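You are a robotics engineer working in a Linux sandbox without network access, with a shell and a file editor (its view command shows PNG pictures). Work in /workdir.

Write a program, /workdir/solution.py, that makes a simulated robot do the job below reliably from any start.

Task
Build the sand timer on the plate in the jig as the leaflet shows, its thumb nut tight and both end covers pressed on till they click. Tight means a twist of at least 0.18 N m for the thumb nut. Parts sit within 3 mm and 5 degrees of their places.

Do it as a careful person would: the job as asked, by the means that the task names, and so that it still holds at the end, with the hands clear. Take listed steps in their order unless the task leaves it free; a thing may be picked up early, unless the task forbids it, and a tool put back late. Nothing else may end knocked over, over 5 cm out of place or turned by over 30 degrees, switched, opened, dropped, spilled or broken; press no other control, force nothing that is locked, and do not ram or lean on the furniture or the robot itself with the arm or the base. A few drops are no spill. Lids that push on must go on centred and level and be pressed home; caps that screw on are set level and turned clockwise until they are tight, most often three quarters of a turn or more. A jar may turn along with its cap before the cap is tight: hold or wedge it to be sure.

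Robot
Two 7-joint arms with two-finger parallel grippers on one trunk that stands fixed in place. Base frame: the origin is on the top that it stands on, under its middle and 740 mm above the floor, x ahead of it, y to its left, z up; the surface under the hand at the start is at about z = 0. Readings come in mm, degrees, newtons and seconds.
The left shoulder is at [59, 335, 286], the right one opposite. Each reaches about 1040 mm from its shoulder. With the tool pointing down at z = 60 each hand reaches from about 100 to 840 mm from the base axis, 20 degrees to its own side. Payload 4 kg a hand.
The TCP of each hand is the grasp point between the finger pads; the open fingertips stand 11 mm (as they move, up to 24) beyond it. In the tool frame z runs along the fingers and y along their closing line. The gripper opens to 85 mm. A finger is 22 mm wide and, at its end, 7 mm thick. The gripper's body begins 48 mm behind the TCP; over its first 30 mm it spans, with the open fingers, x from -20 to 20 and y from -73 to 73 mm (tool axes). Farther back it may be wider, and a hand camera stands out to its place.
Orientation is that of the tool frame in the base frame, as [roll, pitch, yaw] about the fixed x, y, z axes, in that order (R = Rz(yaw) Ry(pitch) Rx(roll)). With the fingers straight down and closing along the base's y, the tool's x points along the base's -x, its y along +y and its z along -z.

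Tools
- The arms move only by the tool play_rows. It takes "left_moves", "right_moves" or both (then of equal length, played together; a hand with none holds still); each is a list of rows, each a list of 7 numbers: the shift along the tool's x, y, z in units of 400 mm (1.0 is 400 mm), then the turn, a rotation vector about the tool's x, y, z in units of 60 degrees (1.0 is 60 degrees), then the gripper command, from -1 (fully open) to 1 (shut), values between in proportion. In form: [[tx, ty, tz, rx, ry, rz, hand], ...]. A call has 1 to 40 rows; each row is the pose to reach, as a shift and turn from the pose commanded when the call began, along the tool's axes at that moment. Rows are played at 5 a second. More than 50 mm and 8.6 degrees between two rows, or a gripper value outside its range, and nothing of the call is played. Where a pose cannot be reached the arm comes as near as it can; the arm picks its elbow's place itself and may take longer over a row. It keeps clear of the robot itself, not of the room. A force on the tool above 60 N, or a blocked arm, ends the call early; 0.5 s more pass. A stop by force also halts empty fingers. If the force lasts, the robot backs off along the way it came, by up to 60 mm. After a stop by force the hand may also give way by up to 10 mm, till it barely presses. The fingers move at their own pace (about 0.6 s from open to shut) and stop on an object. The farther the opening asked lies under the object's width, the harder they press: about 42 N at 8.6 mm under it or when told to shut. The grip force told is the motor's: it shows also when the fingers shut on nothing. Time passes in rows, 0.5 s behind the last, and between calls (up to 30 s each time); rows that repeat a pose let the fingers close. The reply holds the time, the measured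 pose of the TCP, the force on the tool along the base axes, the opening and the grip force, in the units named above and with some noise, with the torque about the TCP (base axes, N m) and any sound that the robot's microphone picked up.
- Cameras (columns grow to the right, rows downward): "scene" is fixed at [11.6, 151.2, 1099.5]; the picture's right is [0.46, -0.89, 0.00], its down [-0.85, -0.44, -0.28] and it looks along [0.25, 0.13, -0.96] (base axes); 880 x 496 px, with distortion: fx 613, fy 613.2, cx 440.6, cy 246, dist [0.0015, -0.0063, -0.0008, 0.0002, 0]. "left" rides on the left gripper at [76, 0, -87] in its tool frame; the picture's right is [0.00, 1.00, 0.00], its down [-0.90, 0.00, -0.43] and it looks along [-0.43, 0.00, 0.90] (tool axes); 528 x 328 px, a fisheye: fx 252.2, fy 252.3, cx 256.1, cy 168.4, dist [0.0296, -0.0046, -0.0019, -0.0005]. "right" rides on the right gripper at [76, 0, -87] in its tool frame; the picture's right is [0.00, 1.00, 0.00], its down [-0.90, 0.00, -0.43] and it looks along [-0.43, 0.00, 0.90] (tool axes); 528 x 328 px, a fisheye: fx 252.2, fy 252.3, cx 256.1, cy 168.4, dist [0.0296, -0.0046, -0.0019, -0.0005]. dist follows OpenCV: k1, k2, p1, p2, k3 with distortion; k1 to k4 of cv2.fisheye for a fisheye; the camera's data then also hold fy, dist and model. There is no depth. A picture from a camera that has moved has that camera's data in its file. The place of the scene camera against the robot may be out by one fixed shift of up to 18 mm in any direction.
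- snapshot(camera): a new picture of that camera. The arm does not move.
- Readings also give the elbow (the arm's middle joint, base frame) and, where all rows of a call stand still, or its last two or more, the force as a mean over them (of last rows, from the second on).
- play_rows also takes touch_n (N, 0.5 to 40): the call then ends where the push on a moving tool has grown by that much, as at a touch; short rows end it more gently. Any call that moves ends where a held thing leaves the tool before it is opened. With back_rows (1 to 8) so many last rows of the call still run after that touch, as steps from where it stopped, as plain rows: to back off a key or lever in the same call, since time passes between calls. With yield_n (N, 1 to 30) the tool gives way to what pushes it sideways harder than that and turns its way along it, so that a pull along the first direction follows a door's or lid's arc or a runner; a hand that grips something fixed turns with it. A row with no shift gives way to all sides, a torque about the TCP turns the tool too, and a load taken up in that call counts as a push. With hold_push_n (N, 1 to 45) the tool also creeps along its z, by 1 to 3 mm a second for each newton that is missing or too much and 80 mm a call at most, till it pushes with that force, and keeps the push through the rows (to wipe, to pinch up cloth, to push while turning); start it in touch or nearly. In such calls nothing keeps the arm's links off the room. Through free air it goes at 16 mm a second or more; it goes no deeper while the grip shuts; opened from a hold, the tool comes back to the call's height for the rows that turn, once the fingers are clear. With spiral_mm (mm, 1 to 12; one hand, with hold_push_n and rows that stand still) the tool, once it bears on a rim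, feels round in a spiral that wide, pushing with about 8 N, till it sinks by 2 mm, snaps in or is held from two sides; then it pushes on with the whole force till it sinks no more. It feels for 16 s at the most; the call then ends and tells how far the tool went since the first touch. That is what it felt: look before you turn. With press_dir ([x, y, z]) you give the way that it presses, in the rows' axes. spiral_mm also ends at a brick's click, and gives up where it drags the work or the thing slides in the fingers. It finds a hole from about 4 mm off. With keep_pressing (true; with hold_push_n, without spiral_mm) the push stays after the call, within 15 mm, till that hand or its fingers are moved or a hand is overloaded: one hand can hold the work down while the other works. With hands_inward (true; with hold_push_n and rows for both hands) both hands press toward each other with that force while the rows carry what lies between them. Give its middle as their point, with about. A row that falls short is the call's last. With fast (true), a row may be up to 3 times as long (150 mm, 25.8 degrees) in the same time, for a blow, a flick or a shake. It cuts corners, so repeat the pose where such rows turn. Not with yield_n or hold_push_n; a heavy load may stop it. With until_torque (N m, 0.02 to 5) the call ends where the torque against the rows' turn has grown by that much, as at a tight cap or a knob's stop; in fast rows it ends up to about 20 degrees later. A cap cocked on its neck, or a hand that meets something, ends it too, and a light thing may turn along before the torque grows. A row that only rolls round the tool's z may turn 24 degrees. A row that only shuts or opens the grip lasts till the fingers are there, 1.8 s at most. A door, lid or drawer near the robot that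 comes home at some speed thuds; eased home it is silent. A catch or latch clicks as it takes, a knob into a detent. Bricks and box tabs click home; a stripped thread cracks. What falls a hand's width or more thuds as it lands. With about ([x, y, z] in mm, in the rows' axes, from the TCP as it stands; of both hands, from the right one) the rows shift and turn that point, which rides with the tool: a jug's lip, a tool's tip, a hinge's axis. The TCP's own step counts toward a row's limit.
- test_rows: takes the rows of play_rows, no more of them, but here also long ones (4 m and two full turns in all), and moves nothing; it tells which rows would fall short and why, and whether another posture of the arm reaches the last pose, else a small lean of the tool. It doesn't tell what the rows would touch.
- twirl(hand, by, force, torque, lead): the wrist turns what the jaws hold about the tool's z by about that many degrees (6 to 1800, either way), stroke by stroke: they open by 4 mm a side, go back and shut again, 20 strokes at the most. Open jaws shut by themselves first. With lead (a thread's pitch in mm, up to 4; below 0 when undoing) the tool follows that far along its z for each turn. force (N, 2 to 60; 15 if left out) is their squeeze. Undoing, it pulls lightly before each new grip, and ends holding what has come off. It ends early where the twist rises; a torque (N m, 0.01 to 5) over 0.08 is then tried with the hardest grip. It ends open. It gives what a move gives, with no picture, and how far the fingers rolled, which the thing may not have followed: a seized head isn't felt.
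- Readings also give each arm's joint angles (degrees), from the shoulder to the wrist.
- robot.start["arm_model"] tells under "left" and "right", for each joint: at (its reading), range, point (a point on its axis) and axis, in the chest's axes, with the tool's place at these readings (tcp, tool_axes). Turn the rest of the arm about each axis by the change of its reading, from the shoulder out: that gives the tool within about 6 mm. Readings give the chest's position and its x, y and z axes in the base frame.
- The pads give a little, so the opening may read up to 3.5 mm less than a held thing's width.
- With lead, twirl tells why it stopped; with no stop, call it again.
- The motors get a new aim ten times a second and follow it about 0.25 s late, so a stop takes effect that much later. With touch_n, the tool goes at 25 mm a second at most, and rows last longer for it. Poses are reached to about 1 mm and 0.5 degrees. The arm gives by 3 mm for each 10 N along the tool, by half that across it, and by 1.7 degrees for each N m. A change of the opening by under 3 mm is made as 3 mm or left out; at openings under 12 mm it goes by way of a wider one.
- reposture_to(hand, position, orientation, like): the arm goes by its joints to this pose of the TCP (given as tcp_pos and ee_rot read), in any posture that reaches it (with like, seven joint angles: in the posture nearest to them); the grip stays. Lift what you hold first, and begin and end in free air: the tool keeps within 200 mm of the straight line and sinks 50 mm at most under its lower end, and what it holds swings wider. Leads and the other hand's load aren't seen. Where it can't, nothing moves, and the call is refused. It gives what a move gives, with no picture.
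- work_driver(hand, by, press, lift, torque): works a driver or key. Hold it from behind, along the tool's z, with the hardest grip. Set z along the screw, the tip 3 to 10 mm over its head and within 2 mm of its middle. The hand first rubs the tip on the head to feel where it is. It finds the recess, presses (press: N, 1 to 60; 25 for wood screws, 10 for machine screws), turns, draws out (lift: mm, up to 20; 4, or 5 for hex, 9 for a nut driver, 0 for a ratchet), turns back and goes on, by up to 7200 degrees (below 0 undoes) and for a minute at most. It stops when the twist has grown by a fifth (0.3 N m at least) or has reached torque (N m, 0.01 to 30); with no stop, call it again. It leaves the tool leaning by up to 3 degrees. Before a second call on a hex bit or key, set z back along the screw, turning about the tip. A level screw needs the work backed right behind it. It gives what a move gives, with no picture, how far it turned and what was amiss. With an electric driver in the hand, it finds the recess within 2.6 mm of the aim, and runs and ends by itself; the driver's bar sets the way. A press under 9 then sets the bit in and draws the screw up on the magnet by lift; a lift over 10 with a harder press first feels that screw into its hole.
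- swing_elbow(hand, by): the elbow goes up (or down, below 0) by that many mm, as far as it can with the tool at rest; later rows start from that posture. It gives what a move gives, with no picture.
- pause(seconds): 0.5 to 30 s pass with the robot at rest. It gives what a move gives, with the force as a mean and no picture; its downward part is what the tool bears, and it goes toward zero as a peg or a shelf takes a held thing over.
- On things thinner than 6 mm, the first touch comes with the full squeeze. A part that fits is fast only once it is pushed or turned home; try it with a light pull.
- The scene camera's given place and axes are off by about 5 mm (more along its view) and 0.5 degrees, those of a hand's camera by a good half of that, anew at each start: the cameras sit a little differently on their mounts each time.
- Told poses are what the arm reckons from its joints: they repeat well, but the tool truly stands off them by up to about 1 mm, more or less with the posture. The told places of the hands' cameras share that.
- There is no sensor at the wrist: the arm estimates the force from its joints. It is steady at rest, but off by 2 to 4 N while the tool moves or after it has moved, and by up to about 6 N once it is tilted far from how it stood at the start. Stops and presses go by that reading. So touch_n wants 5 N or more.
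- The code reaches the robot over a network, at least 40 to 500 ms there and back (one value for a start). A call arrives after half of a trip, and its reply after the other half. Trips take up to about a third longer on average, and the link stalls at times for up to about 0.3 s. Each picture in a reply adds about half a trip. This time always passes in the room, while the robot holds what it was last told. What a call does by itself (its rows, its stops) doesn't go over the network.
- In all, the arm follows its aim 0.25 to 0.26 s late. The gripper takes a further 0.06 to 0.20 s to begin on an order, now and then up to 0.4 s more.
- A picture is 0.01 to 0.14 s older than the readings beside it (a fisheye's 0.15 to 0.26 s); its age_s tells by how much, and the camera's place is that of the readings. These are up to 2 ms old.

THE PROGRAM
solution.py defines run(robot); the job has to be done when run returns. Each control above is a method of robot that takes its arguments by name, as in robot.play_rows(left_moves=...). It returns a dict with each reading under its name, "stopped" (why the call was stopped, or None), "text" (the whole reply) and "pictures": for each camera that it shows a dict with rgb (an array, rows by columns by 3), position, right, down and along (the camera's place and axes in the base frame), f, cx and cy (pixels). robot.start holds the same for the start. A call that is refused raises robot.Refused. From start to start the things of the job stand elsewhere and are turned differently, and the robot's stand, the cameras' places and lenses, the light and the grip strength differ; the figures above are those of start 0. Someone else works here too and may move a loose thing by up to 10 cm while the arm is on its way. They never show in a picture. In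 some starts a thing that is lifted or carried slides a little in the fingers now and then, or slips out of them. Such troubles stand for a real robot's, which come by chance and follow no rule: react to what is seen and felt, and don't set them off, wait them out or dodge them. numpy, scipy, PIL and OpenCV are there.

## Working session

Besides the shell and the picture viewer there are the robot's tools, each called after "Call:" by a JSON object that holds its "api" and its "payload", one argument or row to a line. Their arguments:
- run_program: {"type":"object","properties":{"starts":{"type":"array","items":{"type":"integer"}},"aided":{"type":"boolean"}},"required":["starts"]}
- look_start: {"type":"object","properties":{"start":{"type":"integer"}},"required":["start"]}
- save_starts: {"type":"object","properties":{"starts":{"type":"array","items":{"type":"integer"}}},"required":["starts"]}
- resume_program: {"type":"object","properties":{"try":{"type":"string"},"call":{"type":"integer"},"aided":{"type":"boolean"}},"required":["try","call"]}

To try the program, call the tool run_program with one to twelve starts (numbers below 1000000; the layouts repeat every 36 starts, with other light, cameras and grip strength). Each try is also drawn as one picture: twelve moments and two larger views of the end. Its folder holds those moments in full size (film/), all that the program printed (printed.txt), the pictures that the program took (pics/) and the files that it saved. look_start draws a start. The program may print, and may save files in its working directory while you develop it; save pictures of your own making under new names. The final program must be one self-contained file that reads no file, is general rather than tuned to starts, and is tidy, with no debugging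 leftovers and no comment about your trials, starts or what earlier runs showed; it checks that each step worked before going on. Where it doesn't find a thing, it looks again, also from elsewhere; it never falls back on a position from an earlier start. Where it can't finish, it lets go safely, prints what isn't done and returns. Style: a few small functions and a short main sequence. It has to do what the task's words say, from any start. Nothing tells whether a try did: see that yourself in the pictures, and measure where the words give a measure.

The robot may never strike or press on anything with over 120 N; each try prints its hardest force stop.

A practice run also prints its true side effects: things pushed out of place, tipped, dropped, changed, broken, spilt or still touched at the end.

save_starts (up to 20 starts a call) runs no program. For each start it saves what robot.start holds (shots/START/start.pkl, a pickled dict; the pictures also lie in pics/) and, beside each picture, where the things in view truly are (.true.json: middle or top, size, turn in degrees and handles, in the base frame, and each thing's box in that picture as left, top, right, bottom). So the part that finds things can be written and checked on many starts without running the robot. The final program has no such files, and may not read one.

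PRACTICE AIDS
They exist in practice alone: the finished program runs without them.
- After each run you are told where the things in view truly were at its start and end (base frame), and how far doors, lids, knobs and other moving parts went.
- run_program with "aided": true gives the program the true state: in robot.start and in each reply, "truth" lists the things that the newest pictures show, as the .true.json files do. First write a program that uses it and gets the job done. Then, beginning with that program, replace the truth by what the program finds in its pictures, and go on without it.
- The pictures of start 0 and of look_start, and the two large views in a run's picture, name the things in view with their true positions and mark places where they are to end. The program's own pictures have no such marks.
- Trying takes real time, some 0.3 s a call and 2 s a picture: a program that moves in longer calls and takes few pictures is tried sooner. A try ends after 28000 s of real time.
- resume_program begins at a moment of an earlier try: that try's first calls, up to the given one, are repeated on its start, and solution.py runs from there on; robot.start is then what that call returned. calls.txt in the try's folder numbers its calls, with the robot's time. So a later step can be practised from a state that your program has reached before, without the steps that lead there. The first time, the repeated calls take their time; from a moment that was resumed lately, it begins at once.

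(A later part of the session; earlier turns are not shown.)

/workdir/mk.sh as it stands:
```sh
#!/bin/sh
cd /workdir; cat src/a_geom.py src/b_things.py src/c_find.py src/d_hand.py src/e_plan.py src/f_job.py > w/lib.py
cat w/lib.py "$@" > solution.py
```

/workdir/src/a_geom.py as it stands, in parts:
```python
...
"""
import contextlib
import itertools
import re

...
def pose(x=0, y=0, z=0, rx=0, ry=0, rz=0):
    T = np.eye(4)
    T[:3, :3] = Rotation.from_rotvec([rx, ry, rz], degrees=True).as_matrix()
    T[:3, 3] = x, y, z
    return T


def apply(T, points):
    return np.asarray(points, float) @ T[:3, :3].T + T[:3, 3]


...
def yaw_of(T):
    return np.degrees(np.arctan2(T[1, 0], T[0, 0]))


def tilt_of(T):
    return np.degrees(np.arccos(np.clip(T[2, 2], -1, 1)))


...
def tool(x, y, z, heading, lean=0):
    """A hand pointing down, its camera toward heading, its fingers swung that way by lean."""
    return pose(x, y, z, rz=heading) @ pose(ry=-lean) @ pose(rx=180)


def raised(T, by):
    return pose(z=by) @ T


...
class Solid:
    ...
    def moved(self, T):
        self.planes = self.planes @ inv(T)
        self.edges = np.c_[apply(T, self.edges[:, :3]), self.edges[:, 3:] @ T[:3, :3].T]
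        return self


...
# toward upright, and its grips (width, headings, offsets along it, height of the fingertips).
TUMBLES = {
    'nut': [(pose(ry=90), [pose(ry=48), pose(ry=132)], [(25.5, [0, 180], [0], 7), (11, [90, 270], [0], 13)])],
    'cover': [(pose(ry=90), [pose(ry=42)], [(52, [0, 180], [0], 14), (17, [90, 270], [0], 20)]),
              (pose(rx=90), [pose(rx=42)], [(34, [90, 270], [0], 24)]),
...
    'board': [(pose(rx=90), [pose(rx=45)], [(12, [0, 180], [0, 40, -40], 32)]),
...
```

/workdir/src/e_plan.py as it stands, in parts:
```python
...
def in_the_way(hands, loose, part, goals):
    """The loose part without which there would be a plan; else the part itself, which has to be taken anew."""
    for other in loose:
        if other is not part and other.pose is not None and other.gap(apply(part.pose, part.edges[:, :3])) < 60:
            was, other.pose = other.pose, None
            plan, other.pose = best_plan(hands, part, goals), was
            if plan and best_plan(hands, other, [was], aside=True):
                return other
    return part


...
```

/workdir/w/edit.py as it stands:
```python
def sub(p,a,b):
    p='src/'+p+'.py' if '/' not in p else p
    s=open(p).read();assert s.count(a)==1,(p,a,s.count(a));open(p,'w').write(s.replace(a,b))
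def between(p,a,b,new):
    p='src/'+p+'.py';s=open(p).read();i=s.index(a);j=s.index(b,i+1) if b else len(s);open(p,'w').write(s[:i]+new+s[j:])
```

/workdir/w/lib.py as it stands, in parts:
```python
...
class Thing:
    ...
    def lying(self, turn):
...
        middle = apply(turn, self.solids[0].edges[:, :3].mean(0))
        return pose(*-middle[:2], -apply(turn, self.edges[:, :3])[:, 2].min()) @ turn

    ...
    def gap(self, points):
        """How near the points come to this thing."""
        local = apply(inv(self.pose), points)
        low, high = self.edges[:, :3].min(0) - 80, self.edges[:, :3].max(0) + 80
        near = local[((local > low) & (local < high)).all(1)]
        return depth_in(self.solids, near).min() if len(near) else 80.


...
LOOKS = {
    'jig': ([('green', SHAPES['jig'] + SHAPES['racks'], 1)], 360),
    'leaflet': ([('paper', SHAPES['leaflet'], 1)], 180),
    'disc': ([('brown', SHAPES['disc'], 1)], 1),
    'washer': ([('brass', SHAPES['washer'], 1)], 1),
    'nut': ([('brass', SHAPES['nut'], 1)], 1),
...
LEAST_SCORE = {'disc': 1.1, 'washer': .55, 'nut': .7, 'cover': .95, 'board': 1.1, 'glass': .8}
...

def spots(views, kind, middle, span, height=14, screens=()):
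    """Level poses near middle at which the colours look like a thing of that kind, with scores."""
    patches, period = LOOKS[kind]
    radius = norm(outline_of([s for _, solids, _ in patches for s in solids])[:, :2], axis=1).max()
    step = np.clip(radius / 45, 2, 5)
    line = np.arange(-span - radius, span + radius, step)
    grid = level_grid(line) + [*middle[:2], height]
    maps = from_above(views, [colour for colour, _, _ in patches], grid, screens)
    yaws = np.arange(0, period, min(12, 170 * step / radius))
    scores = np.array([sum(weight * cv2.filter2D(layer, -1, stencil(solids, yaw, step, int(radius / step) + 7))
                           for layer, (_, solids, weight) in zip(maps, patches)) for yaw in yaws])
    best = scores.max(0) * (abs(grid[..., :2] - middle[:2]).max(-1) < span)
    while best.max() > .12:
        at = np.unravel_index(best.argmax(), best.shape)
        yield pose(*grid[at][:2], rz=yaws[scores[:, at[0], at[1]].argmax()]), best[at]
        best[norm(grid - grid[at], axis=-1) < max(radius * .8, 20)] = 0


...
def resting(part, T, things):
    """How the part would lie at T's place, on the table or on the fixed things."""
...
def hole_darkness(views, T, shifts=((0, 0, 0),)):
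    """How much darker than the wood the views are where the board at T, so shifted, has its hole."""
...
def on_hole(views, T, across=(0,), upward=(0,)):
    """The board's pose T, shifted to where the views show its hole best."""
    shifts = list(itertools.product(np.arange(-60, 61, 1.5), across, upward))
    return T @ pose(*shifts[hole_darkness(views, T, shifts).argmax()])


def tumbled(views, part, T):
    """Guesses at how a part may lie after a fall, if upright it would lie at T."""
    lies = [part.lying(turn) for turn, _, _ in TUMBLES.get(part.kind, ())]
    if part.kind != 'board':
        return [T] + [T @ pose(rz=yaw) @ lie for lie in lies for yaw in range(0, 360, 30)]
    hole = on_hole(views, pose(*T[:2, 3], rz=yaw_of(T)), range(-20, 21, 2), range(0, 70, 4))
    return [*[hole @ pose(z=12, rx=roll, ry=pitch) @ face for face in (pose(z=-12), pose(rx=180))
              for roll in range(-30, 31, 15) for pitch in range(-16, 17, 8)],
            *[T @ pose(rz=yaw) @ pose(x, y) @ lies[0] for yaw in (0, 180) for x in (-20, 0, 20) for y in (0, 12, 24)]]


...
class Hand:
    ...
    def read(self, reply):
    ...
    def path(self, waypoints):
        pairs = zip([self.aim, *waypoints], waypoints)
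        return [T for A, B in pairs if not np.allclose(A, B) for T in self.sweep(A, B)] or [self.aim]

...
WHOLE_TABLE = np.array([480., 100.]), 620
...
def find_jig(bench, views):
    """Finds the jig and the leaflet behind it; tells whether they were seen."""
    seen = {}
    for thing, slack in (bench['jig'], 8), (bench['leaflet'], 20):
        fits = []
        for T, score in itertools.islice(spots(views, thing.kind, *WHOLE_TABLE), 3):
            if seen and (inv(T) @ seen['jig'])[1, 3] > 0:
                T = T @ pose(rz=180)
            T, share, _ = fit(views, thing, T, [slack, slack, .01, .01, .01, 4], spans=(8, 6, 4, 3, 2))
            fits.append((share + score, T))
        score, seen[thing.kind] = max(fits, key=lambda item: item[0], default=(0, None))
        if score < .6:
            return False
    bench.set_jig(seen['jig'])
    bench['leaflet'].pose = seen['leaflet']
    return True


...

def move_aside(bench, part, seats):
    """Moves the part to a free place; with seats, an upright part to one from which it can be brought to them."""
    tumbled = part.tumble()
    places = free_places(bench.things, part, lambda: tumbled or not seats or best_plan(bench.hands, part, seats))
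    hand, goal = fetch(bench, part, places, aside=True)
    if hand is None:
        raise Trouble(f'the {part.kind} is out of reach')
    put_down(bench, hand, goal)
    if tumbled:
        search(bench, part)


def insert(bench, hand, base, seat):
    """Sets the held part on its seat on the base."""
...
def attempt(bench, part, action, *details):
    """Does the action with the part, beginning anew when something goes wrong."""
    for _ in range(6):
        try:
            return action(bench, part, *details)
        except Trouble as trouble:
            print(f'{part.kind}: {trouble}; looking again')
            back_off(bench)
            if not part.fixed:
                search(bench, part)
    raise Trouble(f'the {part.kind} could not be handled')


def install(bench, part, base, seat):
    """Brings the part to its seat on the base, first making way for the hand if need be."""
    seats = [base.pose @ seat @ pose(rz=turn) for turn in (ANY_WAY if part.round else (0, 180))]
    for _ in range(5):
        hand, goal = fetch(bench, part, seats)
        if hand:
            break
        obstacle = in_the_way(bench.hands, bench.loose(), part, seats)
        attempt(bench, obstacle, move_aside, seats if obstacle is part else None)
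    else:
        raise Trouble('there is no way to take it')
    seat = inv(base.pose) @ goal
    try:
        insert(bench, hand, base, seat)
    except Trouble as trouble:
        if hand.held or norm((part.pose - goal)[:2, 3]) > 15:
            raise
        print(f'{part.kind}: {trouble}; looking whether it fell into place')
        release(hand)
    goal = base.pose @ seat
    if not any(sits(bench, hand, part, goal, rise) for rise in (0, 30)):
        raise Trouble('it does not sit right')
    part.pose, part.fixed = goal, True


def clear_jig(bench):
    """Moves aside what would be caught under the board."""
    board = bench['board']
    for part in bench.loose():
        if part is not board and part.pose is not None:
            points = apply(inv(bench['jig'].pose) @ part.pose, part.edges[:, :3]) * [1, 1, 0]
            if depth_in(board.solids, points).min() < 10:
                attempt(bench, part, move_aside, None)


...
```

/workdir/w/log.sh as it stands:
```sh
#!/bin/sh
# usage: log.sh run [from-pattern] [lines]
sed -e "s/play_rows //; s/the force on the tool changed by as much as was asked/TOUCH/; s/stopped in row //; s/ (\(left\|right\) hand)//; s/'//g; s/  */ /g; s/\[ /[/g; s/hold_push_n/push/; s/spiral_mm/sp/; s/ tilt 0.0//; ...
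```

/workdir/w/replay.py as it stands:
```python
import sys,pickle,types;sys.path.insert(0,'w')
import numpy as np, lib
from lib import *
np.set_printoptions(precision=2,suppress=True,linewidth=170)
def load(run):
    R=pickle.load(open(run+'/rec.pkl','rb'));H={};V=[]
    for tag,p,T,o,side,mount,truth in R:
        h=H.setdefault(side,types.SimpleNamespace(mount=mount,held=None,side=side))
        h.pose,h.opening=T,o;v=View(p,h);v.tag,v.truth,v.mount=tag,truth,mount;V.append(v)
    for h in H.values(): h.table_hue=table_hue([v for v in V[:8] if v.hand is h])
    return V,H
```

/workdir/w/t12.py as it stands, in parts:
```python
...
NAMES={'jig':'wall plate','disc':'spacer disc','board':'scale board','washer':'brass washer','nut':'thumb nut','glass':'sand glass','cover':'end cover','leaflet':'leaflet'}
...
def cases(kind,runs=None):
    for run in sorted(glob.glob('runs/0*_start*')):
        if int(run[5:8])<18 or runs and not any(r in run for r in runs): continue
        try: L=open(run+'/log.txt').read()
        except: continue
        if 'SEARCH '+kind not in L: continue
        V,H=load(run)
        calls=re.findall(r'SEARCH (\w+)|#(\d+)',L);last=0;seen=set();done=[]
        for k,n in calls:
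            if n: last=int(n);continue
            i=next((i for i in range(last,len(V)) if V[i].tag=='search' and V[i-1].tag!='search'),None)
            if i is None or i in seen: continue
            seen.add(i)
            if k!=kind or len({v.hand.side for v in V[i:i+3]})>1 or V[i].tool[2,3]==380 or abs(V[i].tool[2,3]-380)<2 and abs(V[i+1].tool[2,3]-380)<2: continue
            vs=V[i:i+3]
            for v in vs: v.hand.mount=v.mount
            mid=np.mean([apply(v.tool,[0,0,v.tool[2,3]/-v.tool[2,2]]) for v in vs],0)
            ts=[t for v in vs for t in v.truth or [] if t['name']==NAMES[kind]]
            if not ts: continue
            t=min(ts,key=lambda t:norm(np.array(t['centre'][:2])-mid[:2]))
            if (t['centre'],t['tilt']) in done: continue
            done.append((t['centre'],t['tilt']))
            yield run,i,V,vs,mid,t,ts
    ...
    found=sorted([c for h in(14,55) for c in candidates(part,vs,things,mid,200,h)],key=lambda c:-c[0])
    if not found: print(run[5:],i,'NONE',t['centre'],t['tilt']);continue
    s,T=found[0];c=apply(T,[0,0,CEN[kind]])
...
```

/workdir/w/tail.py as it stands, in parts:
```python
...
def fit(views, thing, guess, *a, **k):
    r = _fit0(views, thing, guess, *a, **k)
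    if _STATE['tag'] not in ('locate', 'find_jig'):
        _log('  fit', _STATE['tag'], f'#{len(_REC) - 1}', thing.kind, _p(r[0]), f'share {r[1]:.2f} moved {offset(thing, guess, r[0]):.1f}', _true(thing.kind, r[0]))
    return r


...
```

View /workdir/w/a.png

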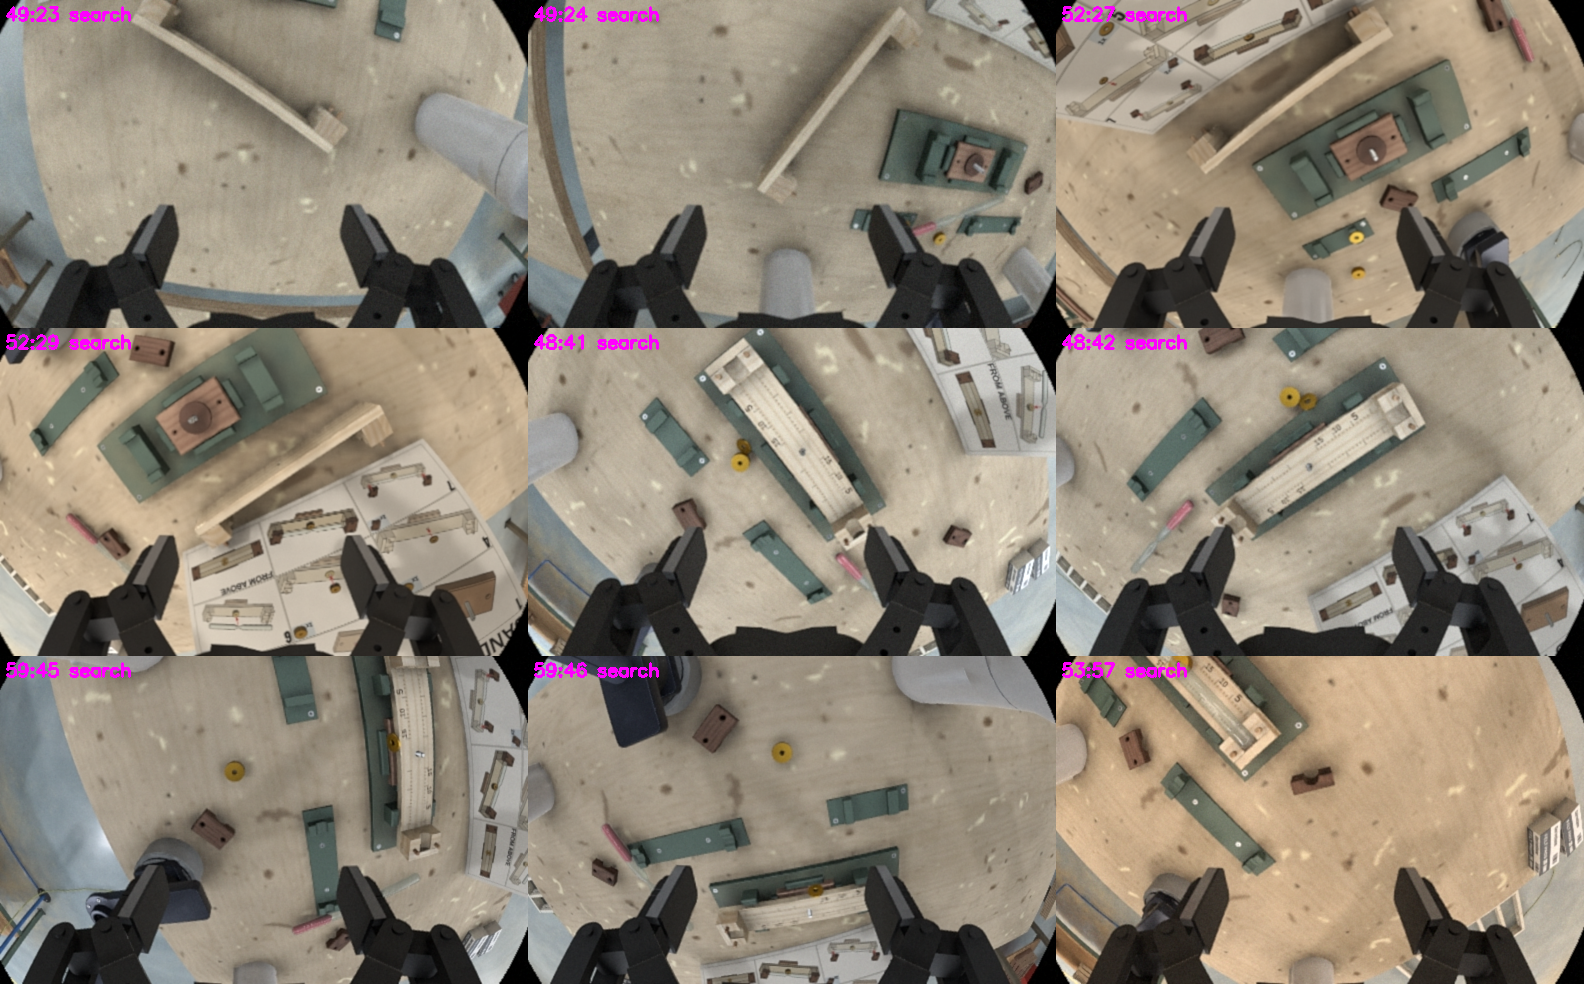

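```bash
cd /workdir && w/log.sh 026_start53 "sits True" 400 | awk '/picked glass/{f=1} f' | grep -v "moved 0 " | tail -n +8 | head -50 | cut -c1-140
```

```text
[303 676s] fit inspect #54 cover [301.9 -29.4 0.4] yaw 116.8 tilt 0.2 share 0.83 moved 0.4 ERR [0.9 -0.4 0.4] -0.2
[303 676s] fit inspect #54 cover [301.7 -29.2 0. ] yaw 116.9 share 0.85 moved 0.3 ERR [0.7 -0.2 0. ] -0.1
[308 682s] l {touch_n: 6} z 25.4 F [-0.3, -1.8, 2.5] w 61.6 
[310 684s] picked cover left [-0. -0. 25.7] yaw 180 tilt 168 opening 52.1
[310 684s] PUT DOWN cover [339.7 7.6 22.9] yaw -114.9 tilt 85
[315 695s] fit regard_load #55 cover [338.4 7.8 46.3] yaw -121 tilt 89 share 0.64 moved 2.2 ERR [3.4 5.8 18.3] -1
[320 700s] l {touch_n: 6} z 23.6 F [0.5, -1, 1.1] w 52.1 
[322 703s] TUMBLED cover 85
[322 703s] SEARCH cover
[334 726s] locate cover [179.3 194.6 22.4] yaw -116.9 tilt 92.3
[334 726s] TRUE #58 cover [172, 209, 9] tilt 0 EST 92 in jig [1. -149.]
[334 726s] PRINT cover: the cover is out of reach; looking again
[334 726s] SEARCH cover
[343 758s] locate cover None
[371 819s] locate cover [171.8 209.2 0.3] yaw 153.6
[371 819s] locate cover [171.6 193.9 16.8] yaw 148.1 tilt 87.3
[371 819s] TRUE #69 cover [172, 209, 9] tilt 0 EST 0 in jig [1. -149.]
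[371 819s] PRINT cover: the cover is out of reach; looking again
[371 819s] SEARCH cover
[397 885s] locate cover [171.5 209.2 0.3] yaw 153.6
[397 885s] locate cover None
[397 885s] TRUE #77 cover [172, 209, 9] tilt 0 EST 0 in jig [1. -149.]
[403 914s] fit inspect #79 cover [171.6 208.5 0.7] yaw 153.1 tilt 0.7 share 0.88 moved 1 ERR [-0.4 -0.5 0.7] 0.1
[403 914s] fit inspect #79 cover [171.4 208.3 0. ] yaw 152.9 share 0.84 moved 0.3 ERR [-0.6 -0.7 0. ] -0.1
[408 920s] r {touch_n: 6} z 26.6 F [-2.6, 1.9, 0.6] w 43 
[410 922s] picked cover right [0. -0. 26.7] yaw -90 tilt 180 opening 33.9
[410 922s] PUT DOWN cover [330.6 -0.2 0.1] yaw 120
[416 932s] PRINT cover: the hand did not arrive (None); looking again
[417 933s] PUT DOWN cover [390.6 -0.2 0.1] yaw 120
[420 936s] fit regard_load #80 cover [391.6 0.7 33.2] yaw 119.9 tilt 1.6 share 0.91 moved 4.4 ERR [-1.4 -1.3 0.2] -0.1
[425 941s] r {touch_n: 6} z 34.9 F [-0.1, 0.7, -0.3] w 33.6 3: TOUCH 
[427 943s] SEARCH cover
[439 966s] locate cover None
[465 1019s] locate cover None
[465 1019s] locate cover None
[491 1080s] locate cover None
[491 1080s] locate cover None
[519 1144s] locate cover None
[519 1144s] locate cover None
[519 1144s] PRINT cover: the cover is not to be seen; looking again
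[519 1144s] SEARCH cover
[545 1202s] locate cover None
[545 1202s] locate cover None
[573 1262s] locate cover None
[573 1262s] locate cover None
[601 1322s] locate cover None
[601 1322s] locate cover None
[601 1322s] PRINT GAVE UP the cover is not to be seen
[602 1339s] end; cpu 278.575214196
```

```bash
cd /workdir && OMP_NUM_THREADS=1 python3 - <<'E'
import sys;sys.path.insert(0,'w')
from edit import *
sub('a_geom',"import contextlib\n","import contextlib\nimport copy\n")
sub('a_geom',"""        self.planes = self.planes @ inv(T)
        self.edges = np.c_[apply(T, self.edges[:, :3]), self.edges[:, 3:] @ T[:3, :3].T]
        return self
""","""        solid = copy.copy(self)
        solid.planes = self.planes @ inv(T)
        solid.edges = np.c_[apply(T, self.edges[:, :3]), self.edges[:, 3:] @ T[:3, :3].T]
        return solid
""")
sub('a_geom',"""TUMBLES = {
""","""TUMBLES = {
    'disc': [(pose(ry=90), [pose(ry=48), pose(ry=132)], [(40, [0, 180], [0], 14)])],
    'washer': [(pose(ry=90), [pose(ry=48), pose(ry=132)], [(24, [0, 180], [0], 7)])],
""")
between('c_find','def spots','    radius = norm(outline_of','''def spots(views, look, middle, span, height=14, screens=()):
    """Level poses near middle at which the colours fit that look, with scores."""
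    patches, period = look
''')
sub('f_job',"spots(views, thing.kind, *WHOLE_TABLE)","spots(views, LOOKS[thing.kind], *WHOLE_TABLE)")
between('c_find','def tumbled',None,'''def aslant(views, part, T):
    """Guesses at how a fallen part may lean on other things, if upright it would lie at T."""
    if part.kind != 'board':
        return [T] + [T @ pose(rz=yaw) @ part.lying(pose(ry=slant)) for slant in (30, 60) for yaw in range(0, 360, 45)]
    hole = on_hole(views, pose(*T[:2, 3], rz=yaw_of(T)), range(-20, 21, 2), range(0, 70, 4))
    return [hole @ pose(z=12, rx=roll, ry=pitch) @ face for face in (pose(z=-12), pose(rx=180))
            for roll in range(-30, 31, 15) for pitch in range(-16, 17, 8)]


def guesses(part, views, things, *region):
    """Where the colours suggest the part: pose, colour score, and whether it may have fallen there."""
    look, screens = LOOKS[part.kind], [t for t in things if t.kind == 'leaflet']
    fallen = part.searches and part.kind != 'glass'
    for rank, (T, score) in zip(range(5), spots(views, look, *region, screens)):
        yield resting(part, T, things), score, False
        if fallen and rank < 3:
            yield from ((U, score, True) for U in aslant(views, part, resting(part, T, things)))
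    for turn, _, _ in TUMBLES[part.kind] if fallen else ():
        lie = part.lying(turn)
        section = raised(lie, 2 - apply(lie, part.solids[0].edges[:, :3])[:, 2].mean())
        patch = look[0][0][0], [solid.moved(section) for solid in part.solids], 1
        for T, score in itertools.islice(spots(views, ([patch], 360), *region, screens), 3):
            T = raised(T, resting(part, T, things)[2, 3])
            yield from ((T @ pose(rz=yaw) @ lie, score, True) for yaw in (0, 180, 20, 200, -20, 160))


def candidates(part, views, things, *region):
    """Poses in the region (middle, span, height) at which the views show such a part, each with a score."""
    def refined(T, fallen):
        slack, spans = ([6, 6, 4, 8, 8, 8], (8, 6, 4, 3, 2)) if fallen else ([6, 6, .5, .1, .1, 4], (6, 4, 3, 2))
        T, share, _ = fit(views, part, T, slack, things, spans)
        return T, share + (hole_darkness(views, T)[0] / 2 if part.kind == 'board' else 0)
    for T, colour, fallen in guesses(part, views, things, *region):
        fits = [refined(T, fallen)]
        if part.kind == 'board' and not fallen:
            fits.append(refined(resting(part, on_hole(views, fits[0][0]), things), False))
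        for T, share in fits:
            if share + colour > LEAST_SCORE[part.kind]:
                yield share + colour - .02 * fallen - tilt_of(T) / 2500, T


def taken(part, T, things):
    """Whether another thing of the part's colour is known to lie at T."""
    alike = [t for t in things if t.kind in LOOKS and t.pose is not None
             and LOOKS[t.kind][0][0][0] == LOOKS[part.kind][0][0][0]]
    return any(norm((t.pose - T)[:2, 3]) < 15 or t.gap(apply(T, part.edges[:, :3])) < -3 for t in alike)


def locate(parts, views, things, middle, span, heights=(14,)):
    """Finds the parts in the views, surest first; those that are not seen get no pose."""
    for part in parts:
        part.pose = None
    kinds = {part.kind: part for part in sorted(parts, key=lambda part: part.searches)}
    found = [(score, kind, T) for kind, part in kinds.items() for height in heights
             for score, T in candidates(part, views, things, middle, span, height)]
    for _, kind, T in sorted(found, key=lambda item: -item[0]):
        lost = [part for part in parts if part.kind == kind and part.pose is None]
        if lost and not taken(lost[0], T, things):
            lost[0].pose = T
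''')
sub('e_plan',"""    \"\"\"The loose part without which there would be a plan; else the part itself, which has to be taken anew.\"\"\"""","""    \"\"\"A loose part that can be taken and without which there would be a plan; or None.\"\"\"""")
sub('e_plan',"""                return other
    return part
""","""                return other
    return None
""")
sub('f_job',"""        attempt(bench, obstacle, move_aside, seats if obstacle is part else None)
""","""        if obstacle:
            attempt(bench, obstacle, move_aside)
        else:
            move_aside(bench, part, seats)
""")
sub('f_job',"def move_aside(bench, part, seats):","def move_aside(bench, part, seats=None):")
sub('f_job',"attempt(bench, part, move_aside, None)","attempt(bench, part, move_aside)")
sub('f_job',"""    for _ in range(6):
        try:
            return action""","""    for _ in range(9):
        try:
            return action""")
s=open('w/t12.py').read()
s=s.replace("    if not found: print","""    for o in things:
        if o.pose is None and o is not part and o.kind!='board':
            c=[u for v in vs for u in v.truth or [] if u['name']==NAMES.get(o.kind) and u['centre']!=t['centre'] and u['tilt']<10]
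            if c: o.pose=pose(*c[0]['centre'][:2],c[0]['foot_top_z'][0],rz=c[0]['yaw'])
    found=[f for f in found if not taken(part,f[1],things)]
    if not found: print""")
s=s.replace("mid=np.mean([apply(v.tool,[0,0,v.tool[2,3]/-v.tool[2,2]]) for v in vs],0)","mid=np.mean([apply(v.tool,[0,0,v.tool[2,3]/-v.tool[2,2]]) for v in vs],0)")
open('w/t12.py','w').write(s)
E
./mk.sh w/tail.py; ( (for k in nut washer disc; do OMP_NUM_THREADS=1 timeout 200 python3 w/t12.py $k | grep -v "true t\(0\|180\) .* est t[0-9] .*s $"; done;  OMP_NUM_THREADS=1 timeout 250 python3 w/t12.py cover 026_ 024_start8)  > w/o1.txt 2>&1 &  OMP_NUM_THREADS=1 timeout 570 python3 w/t12.py board 026_start49 026_start52 026_start54 026_start57 023_start14 > w/o2.txt 2>&1; wait); cat w/o1.txt w/o2.txt
```

```text
023_start33 45 true t0 z6 est t9 err [ 0.1 -0.1  0.6] s 1.81 next 1.71 4s BAD
024_start1 40 true t90 z13 est t78 err [-2.5 -0.2  2.3] s 1.50 next 1.32 5s BAD
024_start2 34 true t0 z6 est t11 err [-0.7  0.8  0.5] s 1.68 next 1.61 6s BAD
024_start20 49 true t0 z6 est t14 err [1.9 1.3 2.6] s 1.54 next 1.48 3s BAD
024_start20 54 true t0 z6 est t12 err [ 0.2 -1.1  1.8] s 1.58 next 1.57 6s BAD
024_start3 34 true t0 z6 est t14 err [1.5 1.3 1.2] s 1.68 next 1.62 5s BAD
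024_start31 48 true t19 z9 est t19 err [0.5 0.4 0.5] s 1.70 next 1.55 5s 
024_start31 66 true t90 z13 est t98 err [-0.3  1.5  1.3] s 1.57 next 1.22 5s 
024_start31 84 true t90 z13 est t87 err [-1.  -0.2 -1.3] s 1.58 next 1.26 6s 
025_start36 34 true t90 z13 est t83 err [-1.3  2.2 -1.3] s 1.46 next 1.18 5s 
025_start45 47 true t0 z6 est t13 err [-1.1  1.   0.6] s 1.72 next 1.70 4s BAD
026_start58 41 true t90 z13 est t91 err [-0.3  0.2 -0.3] s 1.70 next 1.11 3s 
020_start26 47 true t0 z15 est t20 err [-0.1  0.7  0.3] s 1.86 next 1.83 6s BAD
020_start26 52 NONE [-1562.0, 216.0, -728.0] 90
024_start19 28 true t25 z11 est t29 err [-0.9  0.8 -0.9] s 1.67 next 1.59 5s 
024_start8 30 true t0 z46 est t9 err [-0.4  0.1  0.7] s 1.51 next 1.47 6s BAD
024_start8 37 true t180 z2 est t25 err [2.  1.3 3.5] s 1.53 next 1.51 5s BAD
026_start48 40 true t142 z9 est t33 err [ 0.6  0.2 -1.3] s 1.25 next 1.19 5s 
026_start48 128 true t142 z9 est t36 err [ 0.3 -0.5 -1.8] s 1.39 next 1.30 5s 
026_start48 158 true t146 z8 est t35 err [ 0.5  0.1 -0.9] s 1.52 next 1.35 5s 
026_start59 39 true t77 z34 est t104 err [0.8 8.  9.7] s 1.01 next 0.99 3s BAD
026_start59 59 true t78 z33 est t100 err [2.  6.2 6. ] s 1.02 next 1.02 4s BAD
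026_start59 122 true t77 z33 est t94 err [-172.3   -4.3  -12.6] s 1.13 next 0.97 5s BAD
026_start59 287 true t77 z33 est t99 err [ 1.4 -2.2  0.7] s 1.03 next 1.00 5s 
024_start11 35 true t180 z3 est t8 err [ 0.4 -0.1  1.2] s 1.63 next 1.59 7s BAD
024_start5 18 true t0 z29 est t57 err [-163.   -29.1   -5.4] s 1.13 next 1.09 6s BAD
024_start5 23 true t0 z29 est t57 err [-166.2  -35.7   -8.5] s 1.09 next 1.06 7s BAD
024_start8 86 true t90 z17 est t89 err [ 0.7 -0.4 -0.8] s 1.33 next 1.27 13s 
024_start8 91 true t0 z9 est t6 err [0.2 0.3 2.4] s 1.58 next 1.52 14s 
024_start8 99 true t0 z9 est t6 err [-0.4 -0.1  0.7] s 1.50 next 1.47 12s 
026_start50 67 true t90 z17 est t91 err [ 0.2 -0.4 -2. ] s 1.25 next 1.23 13s 
026_start50 73 true t0 z9 est t0 err [-0.1  0.4 -0.4] s 1.60 next 1.48 14s 
026_start51 66 true t90 z17 est t89 err [ 0.1  1.2 -0.1] s 1.29 next 1.19 14s 
026_start51 71 true t0 z9 est t0 err [ 0.1 -0.2 -0.3] s 1.59 next 1.49 14s 
026_start53 56 true t90 z17 est t89 err [ 0.1  0.3 -1.4] s 1.27 next 1.23 13s 
026_start53 81 true t90 z17 est t90 err [ 0.1 -0.  -1.7] s 1.03 next 0.97 13s 
026_start58 69 true t0 z9 est t0 err [-0.5 -0.3 -0.2] s 1.65 next 1.50 13s 
023_start14 28 true t29 z74 est t29 err [-0.9 -0.3 -0.6] s 1.64 next 1.28 48s 
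026_start49 23 true t90 z26 est t90 err [-0.6 -0.5 -0.7] s 1.54 next 1.15 48s 
026_start52 22 true t15 z31 est t15 err [ 0.5  0.2 -0.4] s 1.97 next 1.64 48s 
026_start52 27 true t90 z26 est t90 err [-0.1 -0.6 -0. ] s 1.40 next 0.00 46s 
026_start54 26 true t90 z26 est t90 err [ 0.2 -0.   1. ] s 1.33 next 0.00 47s 
026_start57 23 true t90 z26 est t90 err [0.4 0.5 0.2] s 1.64 next 1.10 45s 
```

```bash
cd /workdir; ls; wc -l src/*.py; cat mk.sh; cat src/a_geom.py src/b_things.py
```

```text
data
mk.sh
pics
runs
shots
solution.py
src
src_025
start0
w
  186 src/a_geom.py
  152 src/b_things.py
  190 src/c_find.py
  232 src/d_hand.py
  136 src/e_plan.py
  416 src/f_job.py
 1312 total
#!/bin/sh
cd /workdir; cat src/a_geom.py src/b_things.py src/c_find.py src/d_hand.py src/e_plan.py src/f_job.py > w/lib.py
cat w/lib.py "$@" > solution.py
"""Builds the sand timer: disc, board, washer, thumb nut, glass, two covers.

Lengths are in mm and angles in degrees. A pose is a 4 x 4 matrix. A part's own
frame has its origin under its middle (the glass: on its axis), x along the timer.
"""
import contextlib
import copy
import itertools
import re

import cv2
import numpy as np
from numpy.linalg import inv, norm
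from scipy.ndimage import gaussian_filter1d
from scipy.spatial.distance import cdist
from scipy.spatial.transform import Rotation


class Trouble(Exception):
    """A step did not work out."""


# ---------------------------------------------------------------- geometry

def pose(x=0, y=0, z=0, rx=0, ry=0, rz=0):
    T = np.eye(4)
    T[:3, :3] = Rotation.from_rotvec([rx, ry, rz], degrees=True).as_matrix()
    T[:3, 3] = x, y, z
    return T


def apply(T, points):
    return np.asarray(points, float) @ T[:3, :3].T + T[:3, 3]


def turn_of(T):
    return Rotation.from_matrix(T[:3, :3]).as_rotvec(degrees=True)


def yaw_of(T):
    return np.degrees(np.arctan2(T[1, 0], T[0, 0]))


def tilt_of(T):
    return np.degrees(np.arccos(np.clip(T[2, 2], -1, 1)))


def wrap(angle):
    return (angle + 180) % 360 - 180


def unit(v):
    return v / (norm(v, axis=-1, keepdims=True) + 1e-12)


def tool(x, y, z, heading, lean=0):
    """A hand pointing down, its camera toward heading, its fingers swung that way by lean."""
    return pose(x, y, z, rz=heading) @ pose(ry=-lean) @ pose(rx=180)


def raised(T, by):
    return pose(z=by) @ T


def backed(T, by):
    """The hand's pose T, raised along the faces of its fingers."""
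    up = np.cross(T[:3, 1], np.cross([0, 0, 1], T[:3, 1]))
    return pose(*up * by / max(up[2], .3)) @ T


class Solid:
    """A convex prism: its bounding planes, and points with directions along its edges."""

    def __init__(self, corners, z0, z1, spacing=4.0):
        corners = np.array(corners, float)
        sides = np.roll(corners, -1, 0) - corners
        out = unit(sides)[:, ::-1] * [1, -1]
        self.planes = np.r_[np.c_[out, 0 * out[:, 0], -(out * corners).sum(1)],
                            [[0, 0, 1, -z1], [0, 0, -1, z0]]]

        def spread(length):
            count = max(1, int(length / spacing))
            return (np.arange(count) + .5) / count
        edges = [[*(corner + s * side), z, *unit(side), 0] for corner, side in zip(corners, sides)
                 for s in spread(norm(side)) for z in {z0, z1}]
        if len(corners) <= 4 and z1 > z0:
            edges += [[*corner, z0 + s * (z1 - z0), 0, 0, 1] for corner in corners for s in spread(z1 - z0)]
        self.edges = np.array(edges)

    def moved(self, T):
        solid = copy.copy(self)
        solid.planes = self.planes @ inv(T)
        solid.edges = np.c_[apply(T, self.edges[:, :3]), self.edges[:, 3:] @ T[:3, :3].T]
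        return solid


def block(x, y, length, width, z0, z1, spacing=4.0):
    corners = [x, y] + np.array([[-1, -1], [1, -1], [1, 1], [-1, 1]]) * [length / 2, width / 2]
    return Solid(corners, z0, z1, spacing)


def rod(x, y, diameter, z0, z1):
    count = 28 if diameter > 12 else 10
    angles = np.arange(count) * 2 * np.pi / count
    radius = diameter / 2 / np.cos(np.pi / count)
    return Solid([x, y] + radius * np.c_[np.cos(angles), np.sin(angles)], z0, z1, spacing=99)


BOTH = (1, -1)
FOUR = list(itertools.product(BOTH, BOTH))
SHAPES = {
    'jig': [block(0, 0, 310, 110, 0, 12), *[block(88 * i, 0, 25, 76, 12, 31) for i in BOTH],
            *[block(88 * i, 32.3 * j, 25, 11.4, 31, 37) for i, j in FOUR],
            *[rod(146.6 * i, 46.1 * j, 8, 12.2, 12.2) for i, j in FOUR]],
    'plate': [block(0, 0, 90, 60, 12, 24.5, 3), rod(0, 0, 6, 26, 56), *[rod(34 * i, 0, 6, 26, 26) for i in BOTH]],
    'racks': [block(-115, -135, 122, 41, 0, 4), block(173, -135, 212, 44, 0, 4),
              *[block(x, -135, 12, 37, 4, 13) for x in (-82, -148)],
              *[block(173 + 83 * i, -135, 17, 40, 4, 20) for i in BOTH]],
    'leaflet': [Solid([(-96, 0), (96, 0), (38, 265)], -210, 210, 20).moved(pose(rz=90) @ pose(rx=90))],
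    'disc': [rod(0, 0, 39.8, 0, 6), rod(0, 0, 6.7, 6, 6)],
    'washer': [rod(0, 0, 23.8, 0, 3), rod(0, 0, 7, 3, 3)],
    'nut': [rod(0, 0, 25.4, 0, 11), *[rod(0, 0, 6, z, z) for z in (-.1, 11)]],
    'cover': [block(0, 0, 34, 52, 0, 15.5, 3), *[rod(0, 18 * j, 9.2, 17, 17) for j in BOTH],
              *[rod(0, 18 * j, 6, -.1, -.1) for j in BOTH], *[block(0, 9.3 * j, 28, .2, -.1, -.1) for j in BOTH]],
    'board': [block(0, 0, 280, 52, 0, 12), rod(0, 0, 6.3, 12, 12),
              *[block(123 * i, 0, 34, 52, 12, 39.5, 3) for i in BOTH],
              *[block(117.8 * i, 0, 23.2, 18.6, 39.6, 39.6, 3) for i in BOTH],
              *[rod(123 * i, 18 * j, 5.6, 39.5, 49.5) for i, j in FOUR]],
    'glass': [block(0, 0, 256, 17, -8.5, 8.5)],
    'robot': [rod(0, 0, 130, 0, 130), rod(0, 0, 60, 0, 900), *[rod(60, 330 * j, 104, 0, 340) for j in BOTH]],
}
# How else a fallen part may lie: its turn, the turns at which it is set down again so that it tips
# toward upright, and its grips (width, headings, offsets along it, height of the fingertips).
TUMBLES = {
    'disc': [(pose(ry=90), [pose(ry=48), pose(ry=132)], [(40, [0, 180], [0], 14)])],
    'washer': [(pose(ry=90), [pose(ry=48), pose(ry=132)], [(24, [0, 180], [0], 7)])],
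    'nut': [(pose(ry=90), [pose(ry=48), pose(ry=132)], [(25.5, [0, 180], [0], 7), (11, [90, 270], [0], 13)])],
    'cover': [(pose(ry=90), [pose(ry=42)], [(52, [0, 180], [0], 14), (17, [90, 270], [0], 20)]),
              (pose(rx=90), [pose(rx=42)], [(34, [90, 270], [0], 24)]),
              (pose(ry=180), [pose(ry=90), pose(ry=270)], [(52, [0, 180], [0], 3)])],
    'board': [(pose(rx=90), [pose(rx=45)], [(12, [0, 180], [0, 40, -40], 32)]),
              (pose(rx=180), [pose(rx=130), pose(rx=230)], [(52, [0, 180], [0, 40, -40], 39)])],
}


def lathe(corners, redder):
    """Points (x, radius) along a turned shape, with their normals and whether it is redder than what lies round it."""
    line = np.vstack([np.linspace(a, b, int(norm(np.subtract(a, b)) * 8), False) for a, b in zip(corners, corners[1:])])
    line = gaussian_filter1d(line, 6, axis=0, mode='nearest')
    normals = unit(np.gradient(line, axis=0))[:, ::-1] * [-1, 1]
    run = np.cumsum(1 / 32 + 10 * norm(np.gradient(normals, axis=0), axis=1))
    return np.c_[line, normals, np.full(len(line), redder)][np.searchsorted(run, np.arange(.5, run[-1]))]


TUBE_AND_SAND = np.r_[
    lathe([(-127.6, 0), (-127, 4.3), (-124, 8.5), (-21, 8.6), (-13, 6.8), (0, 2.5), (13, 6.8), (21, 8.6), (46, 8.6)], -1),
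    lathe([(50.5, 0), (51, 3), (56, 7.8), (122, 7.8), (126.1, 4), (126.3, 0)], 1)]


def glass_outline(eye):
    """The glass's silhouette for this eye; the directions keep the redder side on one hand."""
    x, radius, axial, radial, redder = TUBE_AND_SAND.T
    toward = unit(eye * [0, 1, 1])
    cos = (radius - axial * (eye[0] - x) / radial) / norm(eye[1:])
    edges = []
    for side in BOTH:
        out = np.outer(cos, toward) + np.outer(side * np.sqrt(abs(1 - cos ** 2)), np.cross([1, 0, 0], toward))
        points, normals = np.c_[x, radius[:, None] * out[:, 1:]], np.c_[axial, radial[:, None] * out[:, 1:]]
        edges.append(np.c_[points, redder[:, None] * unit(np.cross(eye - points, normals))][abs(cos) < 1])
    return np.vstack(edges)


def fingertip(opening):
    """How far the fingertips stand beyond the TCP."""
    return np.sqrt(57.15 ** 2 - (opening / 2 - 4.9) ** 2) - 32.2


def gripper(opening):
    """The hand's solids in the tool frame."""
    tip, pad = fingertip(opening), opening / 2
    return [*[block(0, j * (pad + 4), 22, 8, tip - 12, tip) for j in BOTH],
            *[block(0, j * (pad + 9), 24, 18, tip - 38, tip - 12, 8) for j in BOTH],
            *[block(0, j * (pad + 16), 40, 32, -48, tip - 32, 10) for j in BOTH],
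            block(0, 0, 40, 146, -100, -42, 15)]


def outline_of(solids):
    return np.vstack([solid.edges for solid in solids])


def depth_in(solids, points):
    """For each point, how far it is outside the nearest solid (below 0: inside)."""
    return np.min([(points @ s.planes[:, :3].T + s.planes[:, 3]).max(-1) for s in solids], 0)


def hidden(solids, points, eye):
    """Which points the solids hide from the eye."""
    result = np.zeros(len(points), bool)
    for solid in solids:
        normals, offsets = solid.planes[:, :3], solid.planes[:, 3]
        rate = (eye - points) @ normals.T + 1e-9
        cut = -(points @ normals.T + offsets + .05) / rate
        result |= np.where(rate < 0, cut, 0).max(1) < np.where(rate > 0, cut, 1).min(1)
    return result


class Thing:
    """Something on the bench, and where it was last seen (None: not known)."""

    def __init__(self, kind):
        self.kind, self.solids = kind, SHAPES[kind]
        self.edges = outline_of(self.solids)
        self.pose, self.searches = None, 0
        self.fixed = kind in ('robot', 'leaflet', 'jig', 'plate', 'racks')
        self.round = kind in ('disc', 'washer', 'nut')

    def outline(self, eye):
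        """Points and directions of the edges that an eye at this place in the thing's frame may see."""
        return glass_outline(eye) if self.kind == 'glass' else self.edges[~hidden(self.solids, self.edges[:, :3], eye)]

    def lying(self, turn):
        """The thing's pose, so turned, over the spot on which it lies."""
        middle = apply(turn, self.solids[0].edges[:, :3].mean(0))
        return pose(*-middle[:2], -apply(turn, self.edges[:, :3])[:, 2].min()) @ turn

    def tumble(self):
        """The entry of TUMBLES by which it lies; None if it is rather upright."""
        return max([None, *TUMBLES.get(self.kind, ())],
                   key=lambda entry: self.pose[2, :3] @ (entry[0][2, :3] if entry else [0, 0, 1]))

    def gap(self, points):
        """How near the points come to this thing."""
        local = apply(inv(self.pose), points)
        low, high = self.edges[:, :3].min(0) - 80, self.edges[:, :3].max(0) + 80
        near = local[((local > low) & (local < high)).all(1)]
        return depth_in(self.solids, near).min() if len(near) else 80.


# ---------------------------------------------------------------- pictures

def hues(image):
    return -np.diff(np.log(np.maximum(image, 0) + 4), axis=-1)


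class View:
    """A picture from a hand's camera, with the hand's state when it was taken."""

    def __init__(self, picture, hand):
        self.picture, self.hand, self.tool, self.opening = picture, hand, hand.pose, hand.opening
        self.image = cv2.GaussianBlur(picture['rgb'].astype(np.float32), (0, 0), .6)
        self.held = {hand.held: hand.held.pose} if hand.held else {}

    @property
    def camera(self):
        return self.tool @ self.hand.mount

    def project(self, points, camera=None):
        p = self.picture
        local = apply(inv(self.camera if camera is None else camera), points)
        angle = np.arctan2(norm(local[..., :2], axis=-1), local[..., 2])[..., None]
        angle = angle * np.polyval([*p['dist'][::-1], 1], np.minimum(angle, 1.3) ** 2)
        return unit(local[..., :2]) * angle * [p['f'], p['fy']] + [p['cx'], p['cy']]

    def shows(self, points):
        """Which points are in the picture and not behind the fingers."""
        pixels, to_tool = self.project(points), inv(self.tool)
        inside = ((pixels > 5) & (pixels < np.array(self.image.shape[1::-1]) - 6)).all(-1)
        inside &= norm(pixels - [self.picture['cx'], self.picture['cy']], axis=-1) < .98 * self.picture['f']
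        inside[inside] = ~hidden(gripper(self.opening), apply(to_tool, points[inside]),
                                 apply(to_tool, self.camera[:3, 3]))
        return inside

    def colours(self, points):
        """The picture at a grid of points."""
        return cv2.remap(self.image, np.float32(self.project(points)), None, cv2.INTER_LINEAR)

    def edges_near(self, pixels, normals, span, by_redness):
        """How far along each normal the best edge lies, and its strength. Redness is blind to glints."""
        steps = np.arange(-span - 1, span + 1.1, .5)
        grid = (pixels[:, None] + steps[:, None] * normals[:, None]).astype(np.float32)
        profile = cv2.remap(self.image, grid[..., 0], grid[..., 1], cv2.INTER_CUBIC)
        if by_redness:
            redness = 800 * hues(profile)[..., 0]
            slope = np.maximum(0, redness[:, 2:] - redness[:, :-2])
        else:
            slope = norm(profile[:, 2:] - profile[:, :-2], axis=2)
        before, here, after, steps = slope[:, :-2], slope[:, 1:-1], slope[:, 2:], steps[2:-2]
        peaks = here * (here >= np.maximum(before, after))
        best = np.arange(len(pixels)), (peaks * np.exp(-1.4 * (steps / span) ** 2)).argmax(1)
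        bend = np.minimum(before - 2 * here + after, -1e-3)
        return steps[best[1]] + np.clip(.25 * (before - after) / bend, -.3, .3)[best], peaks[best]


def visible_edges(view, thing, T, others):
    eye = view.camera[:3, 3]
    edges = thing.outline(apply(inv(T), eye))
    points = apply(T, edges[:, :3])
    keep = view.shows(points)
    for other in others:
        if other is not thing and other.pose is not None and other.kind not in ('glass', 'robot'):
            to_other = inv(view.held.get(other, other.pose))
            keep[keep] = ~hidden(other.solids, apply(to_other, points[keep]), apply(to_other, eye))
    return edges[keep]


def fit(views, thing, guess, slack, others=(), spans=(6, 4, 3, 2, 2)):
    """Lays the thing's edges on those of the pictures, beginning at guess.

    slack is how far the pose may stray (shifts, then turns, in the thing's frame); six more
    figures free the camera on its mount as well. Returns the pose, the share of the edges
    that were found, and the camera's correction.
    """
    seen = [(view, visible_edges(view, thing, guess, others)) for view in views]
    seen = [(view, edges) for view, edges in seen if len(edges) > 8]
    slack, x = np.array(slack, float), np.zeros(len(slack))
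    if not seen:
        return guess, 0., np.eye(4)

    def pixels(x, along=0.):
        return [view.project(apply(guess @ pose(*x[:6]), edges[:, :3] + along * edges[:, 3:]),
                             view.camera @ pose(*x[6:])) for view, edges in seen]
    for span in spans:
        now = pixels(x)
        normals = [unit(b - a)[:, ::-1] * [1, -1] for a, b in zip(now, pixels(x, .1))]
        offset, strength = np.hstack([view.edges_near(p, n, span, thing.kind == 'glass')
                                      for (view, _), p, n in zip(seen, now, normals)])
        now, normals = np.vstack(now), np.vstack(normals)
        J = np.transpose([((np.vstack(pixels(x + .01 * e)) - now) * normals).sum(1) / .01 for e in np.eye(len(x))])
        step = 0 * x
        for width in (1, .5, .3, .2, .2):
            weight = np.minimum(strength / 20, 1) ** 2 / (1 + ((offset - J @ step) / (width * span)) ** 2) ** 2
            step = np.linalg.solve(J.T @ (weight[:, None] * J) + np.diag(slack ** -2),
                                   J.T @ (weight * offset) - x / slack ** 2)
        x = x + step
    found = np.minimum(strength / 6, 1) * (abs(offset - J @ step) < .8)
    return guess @ pose(*x[:6]), found.mean(), pose(*x[6:])
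```

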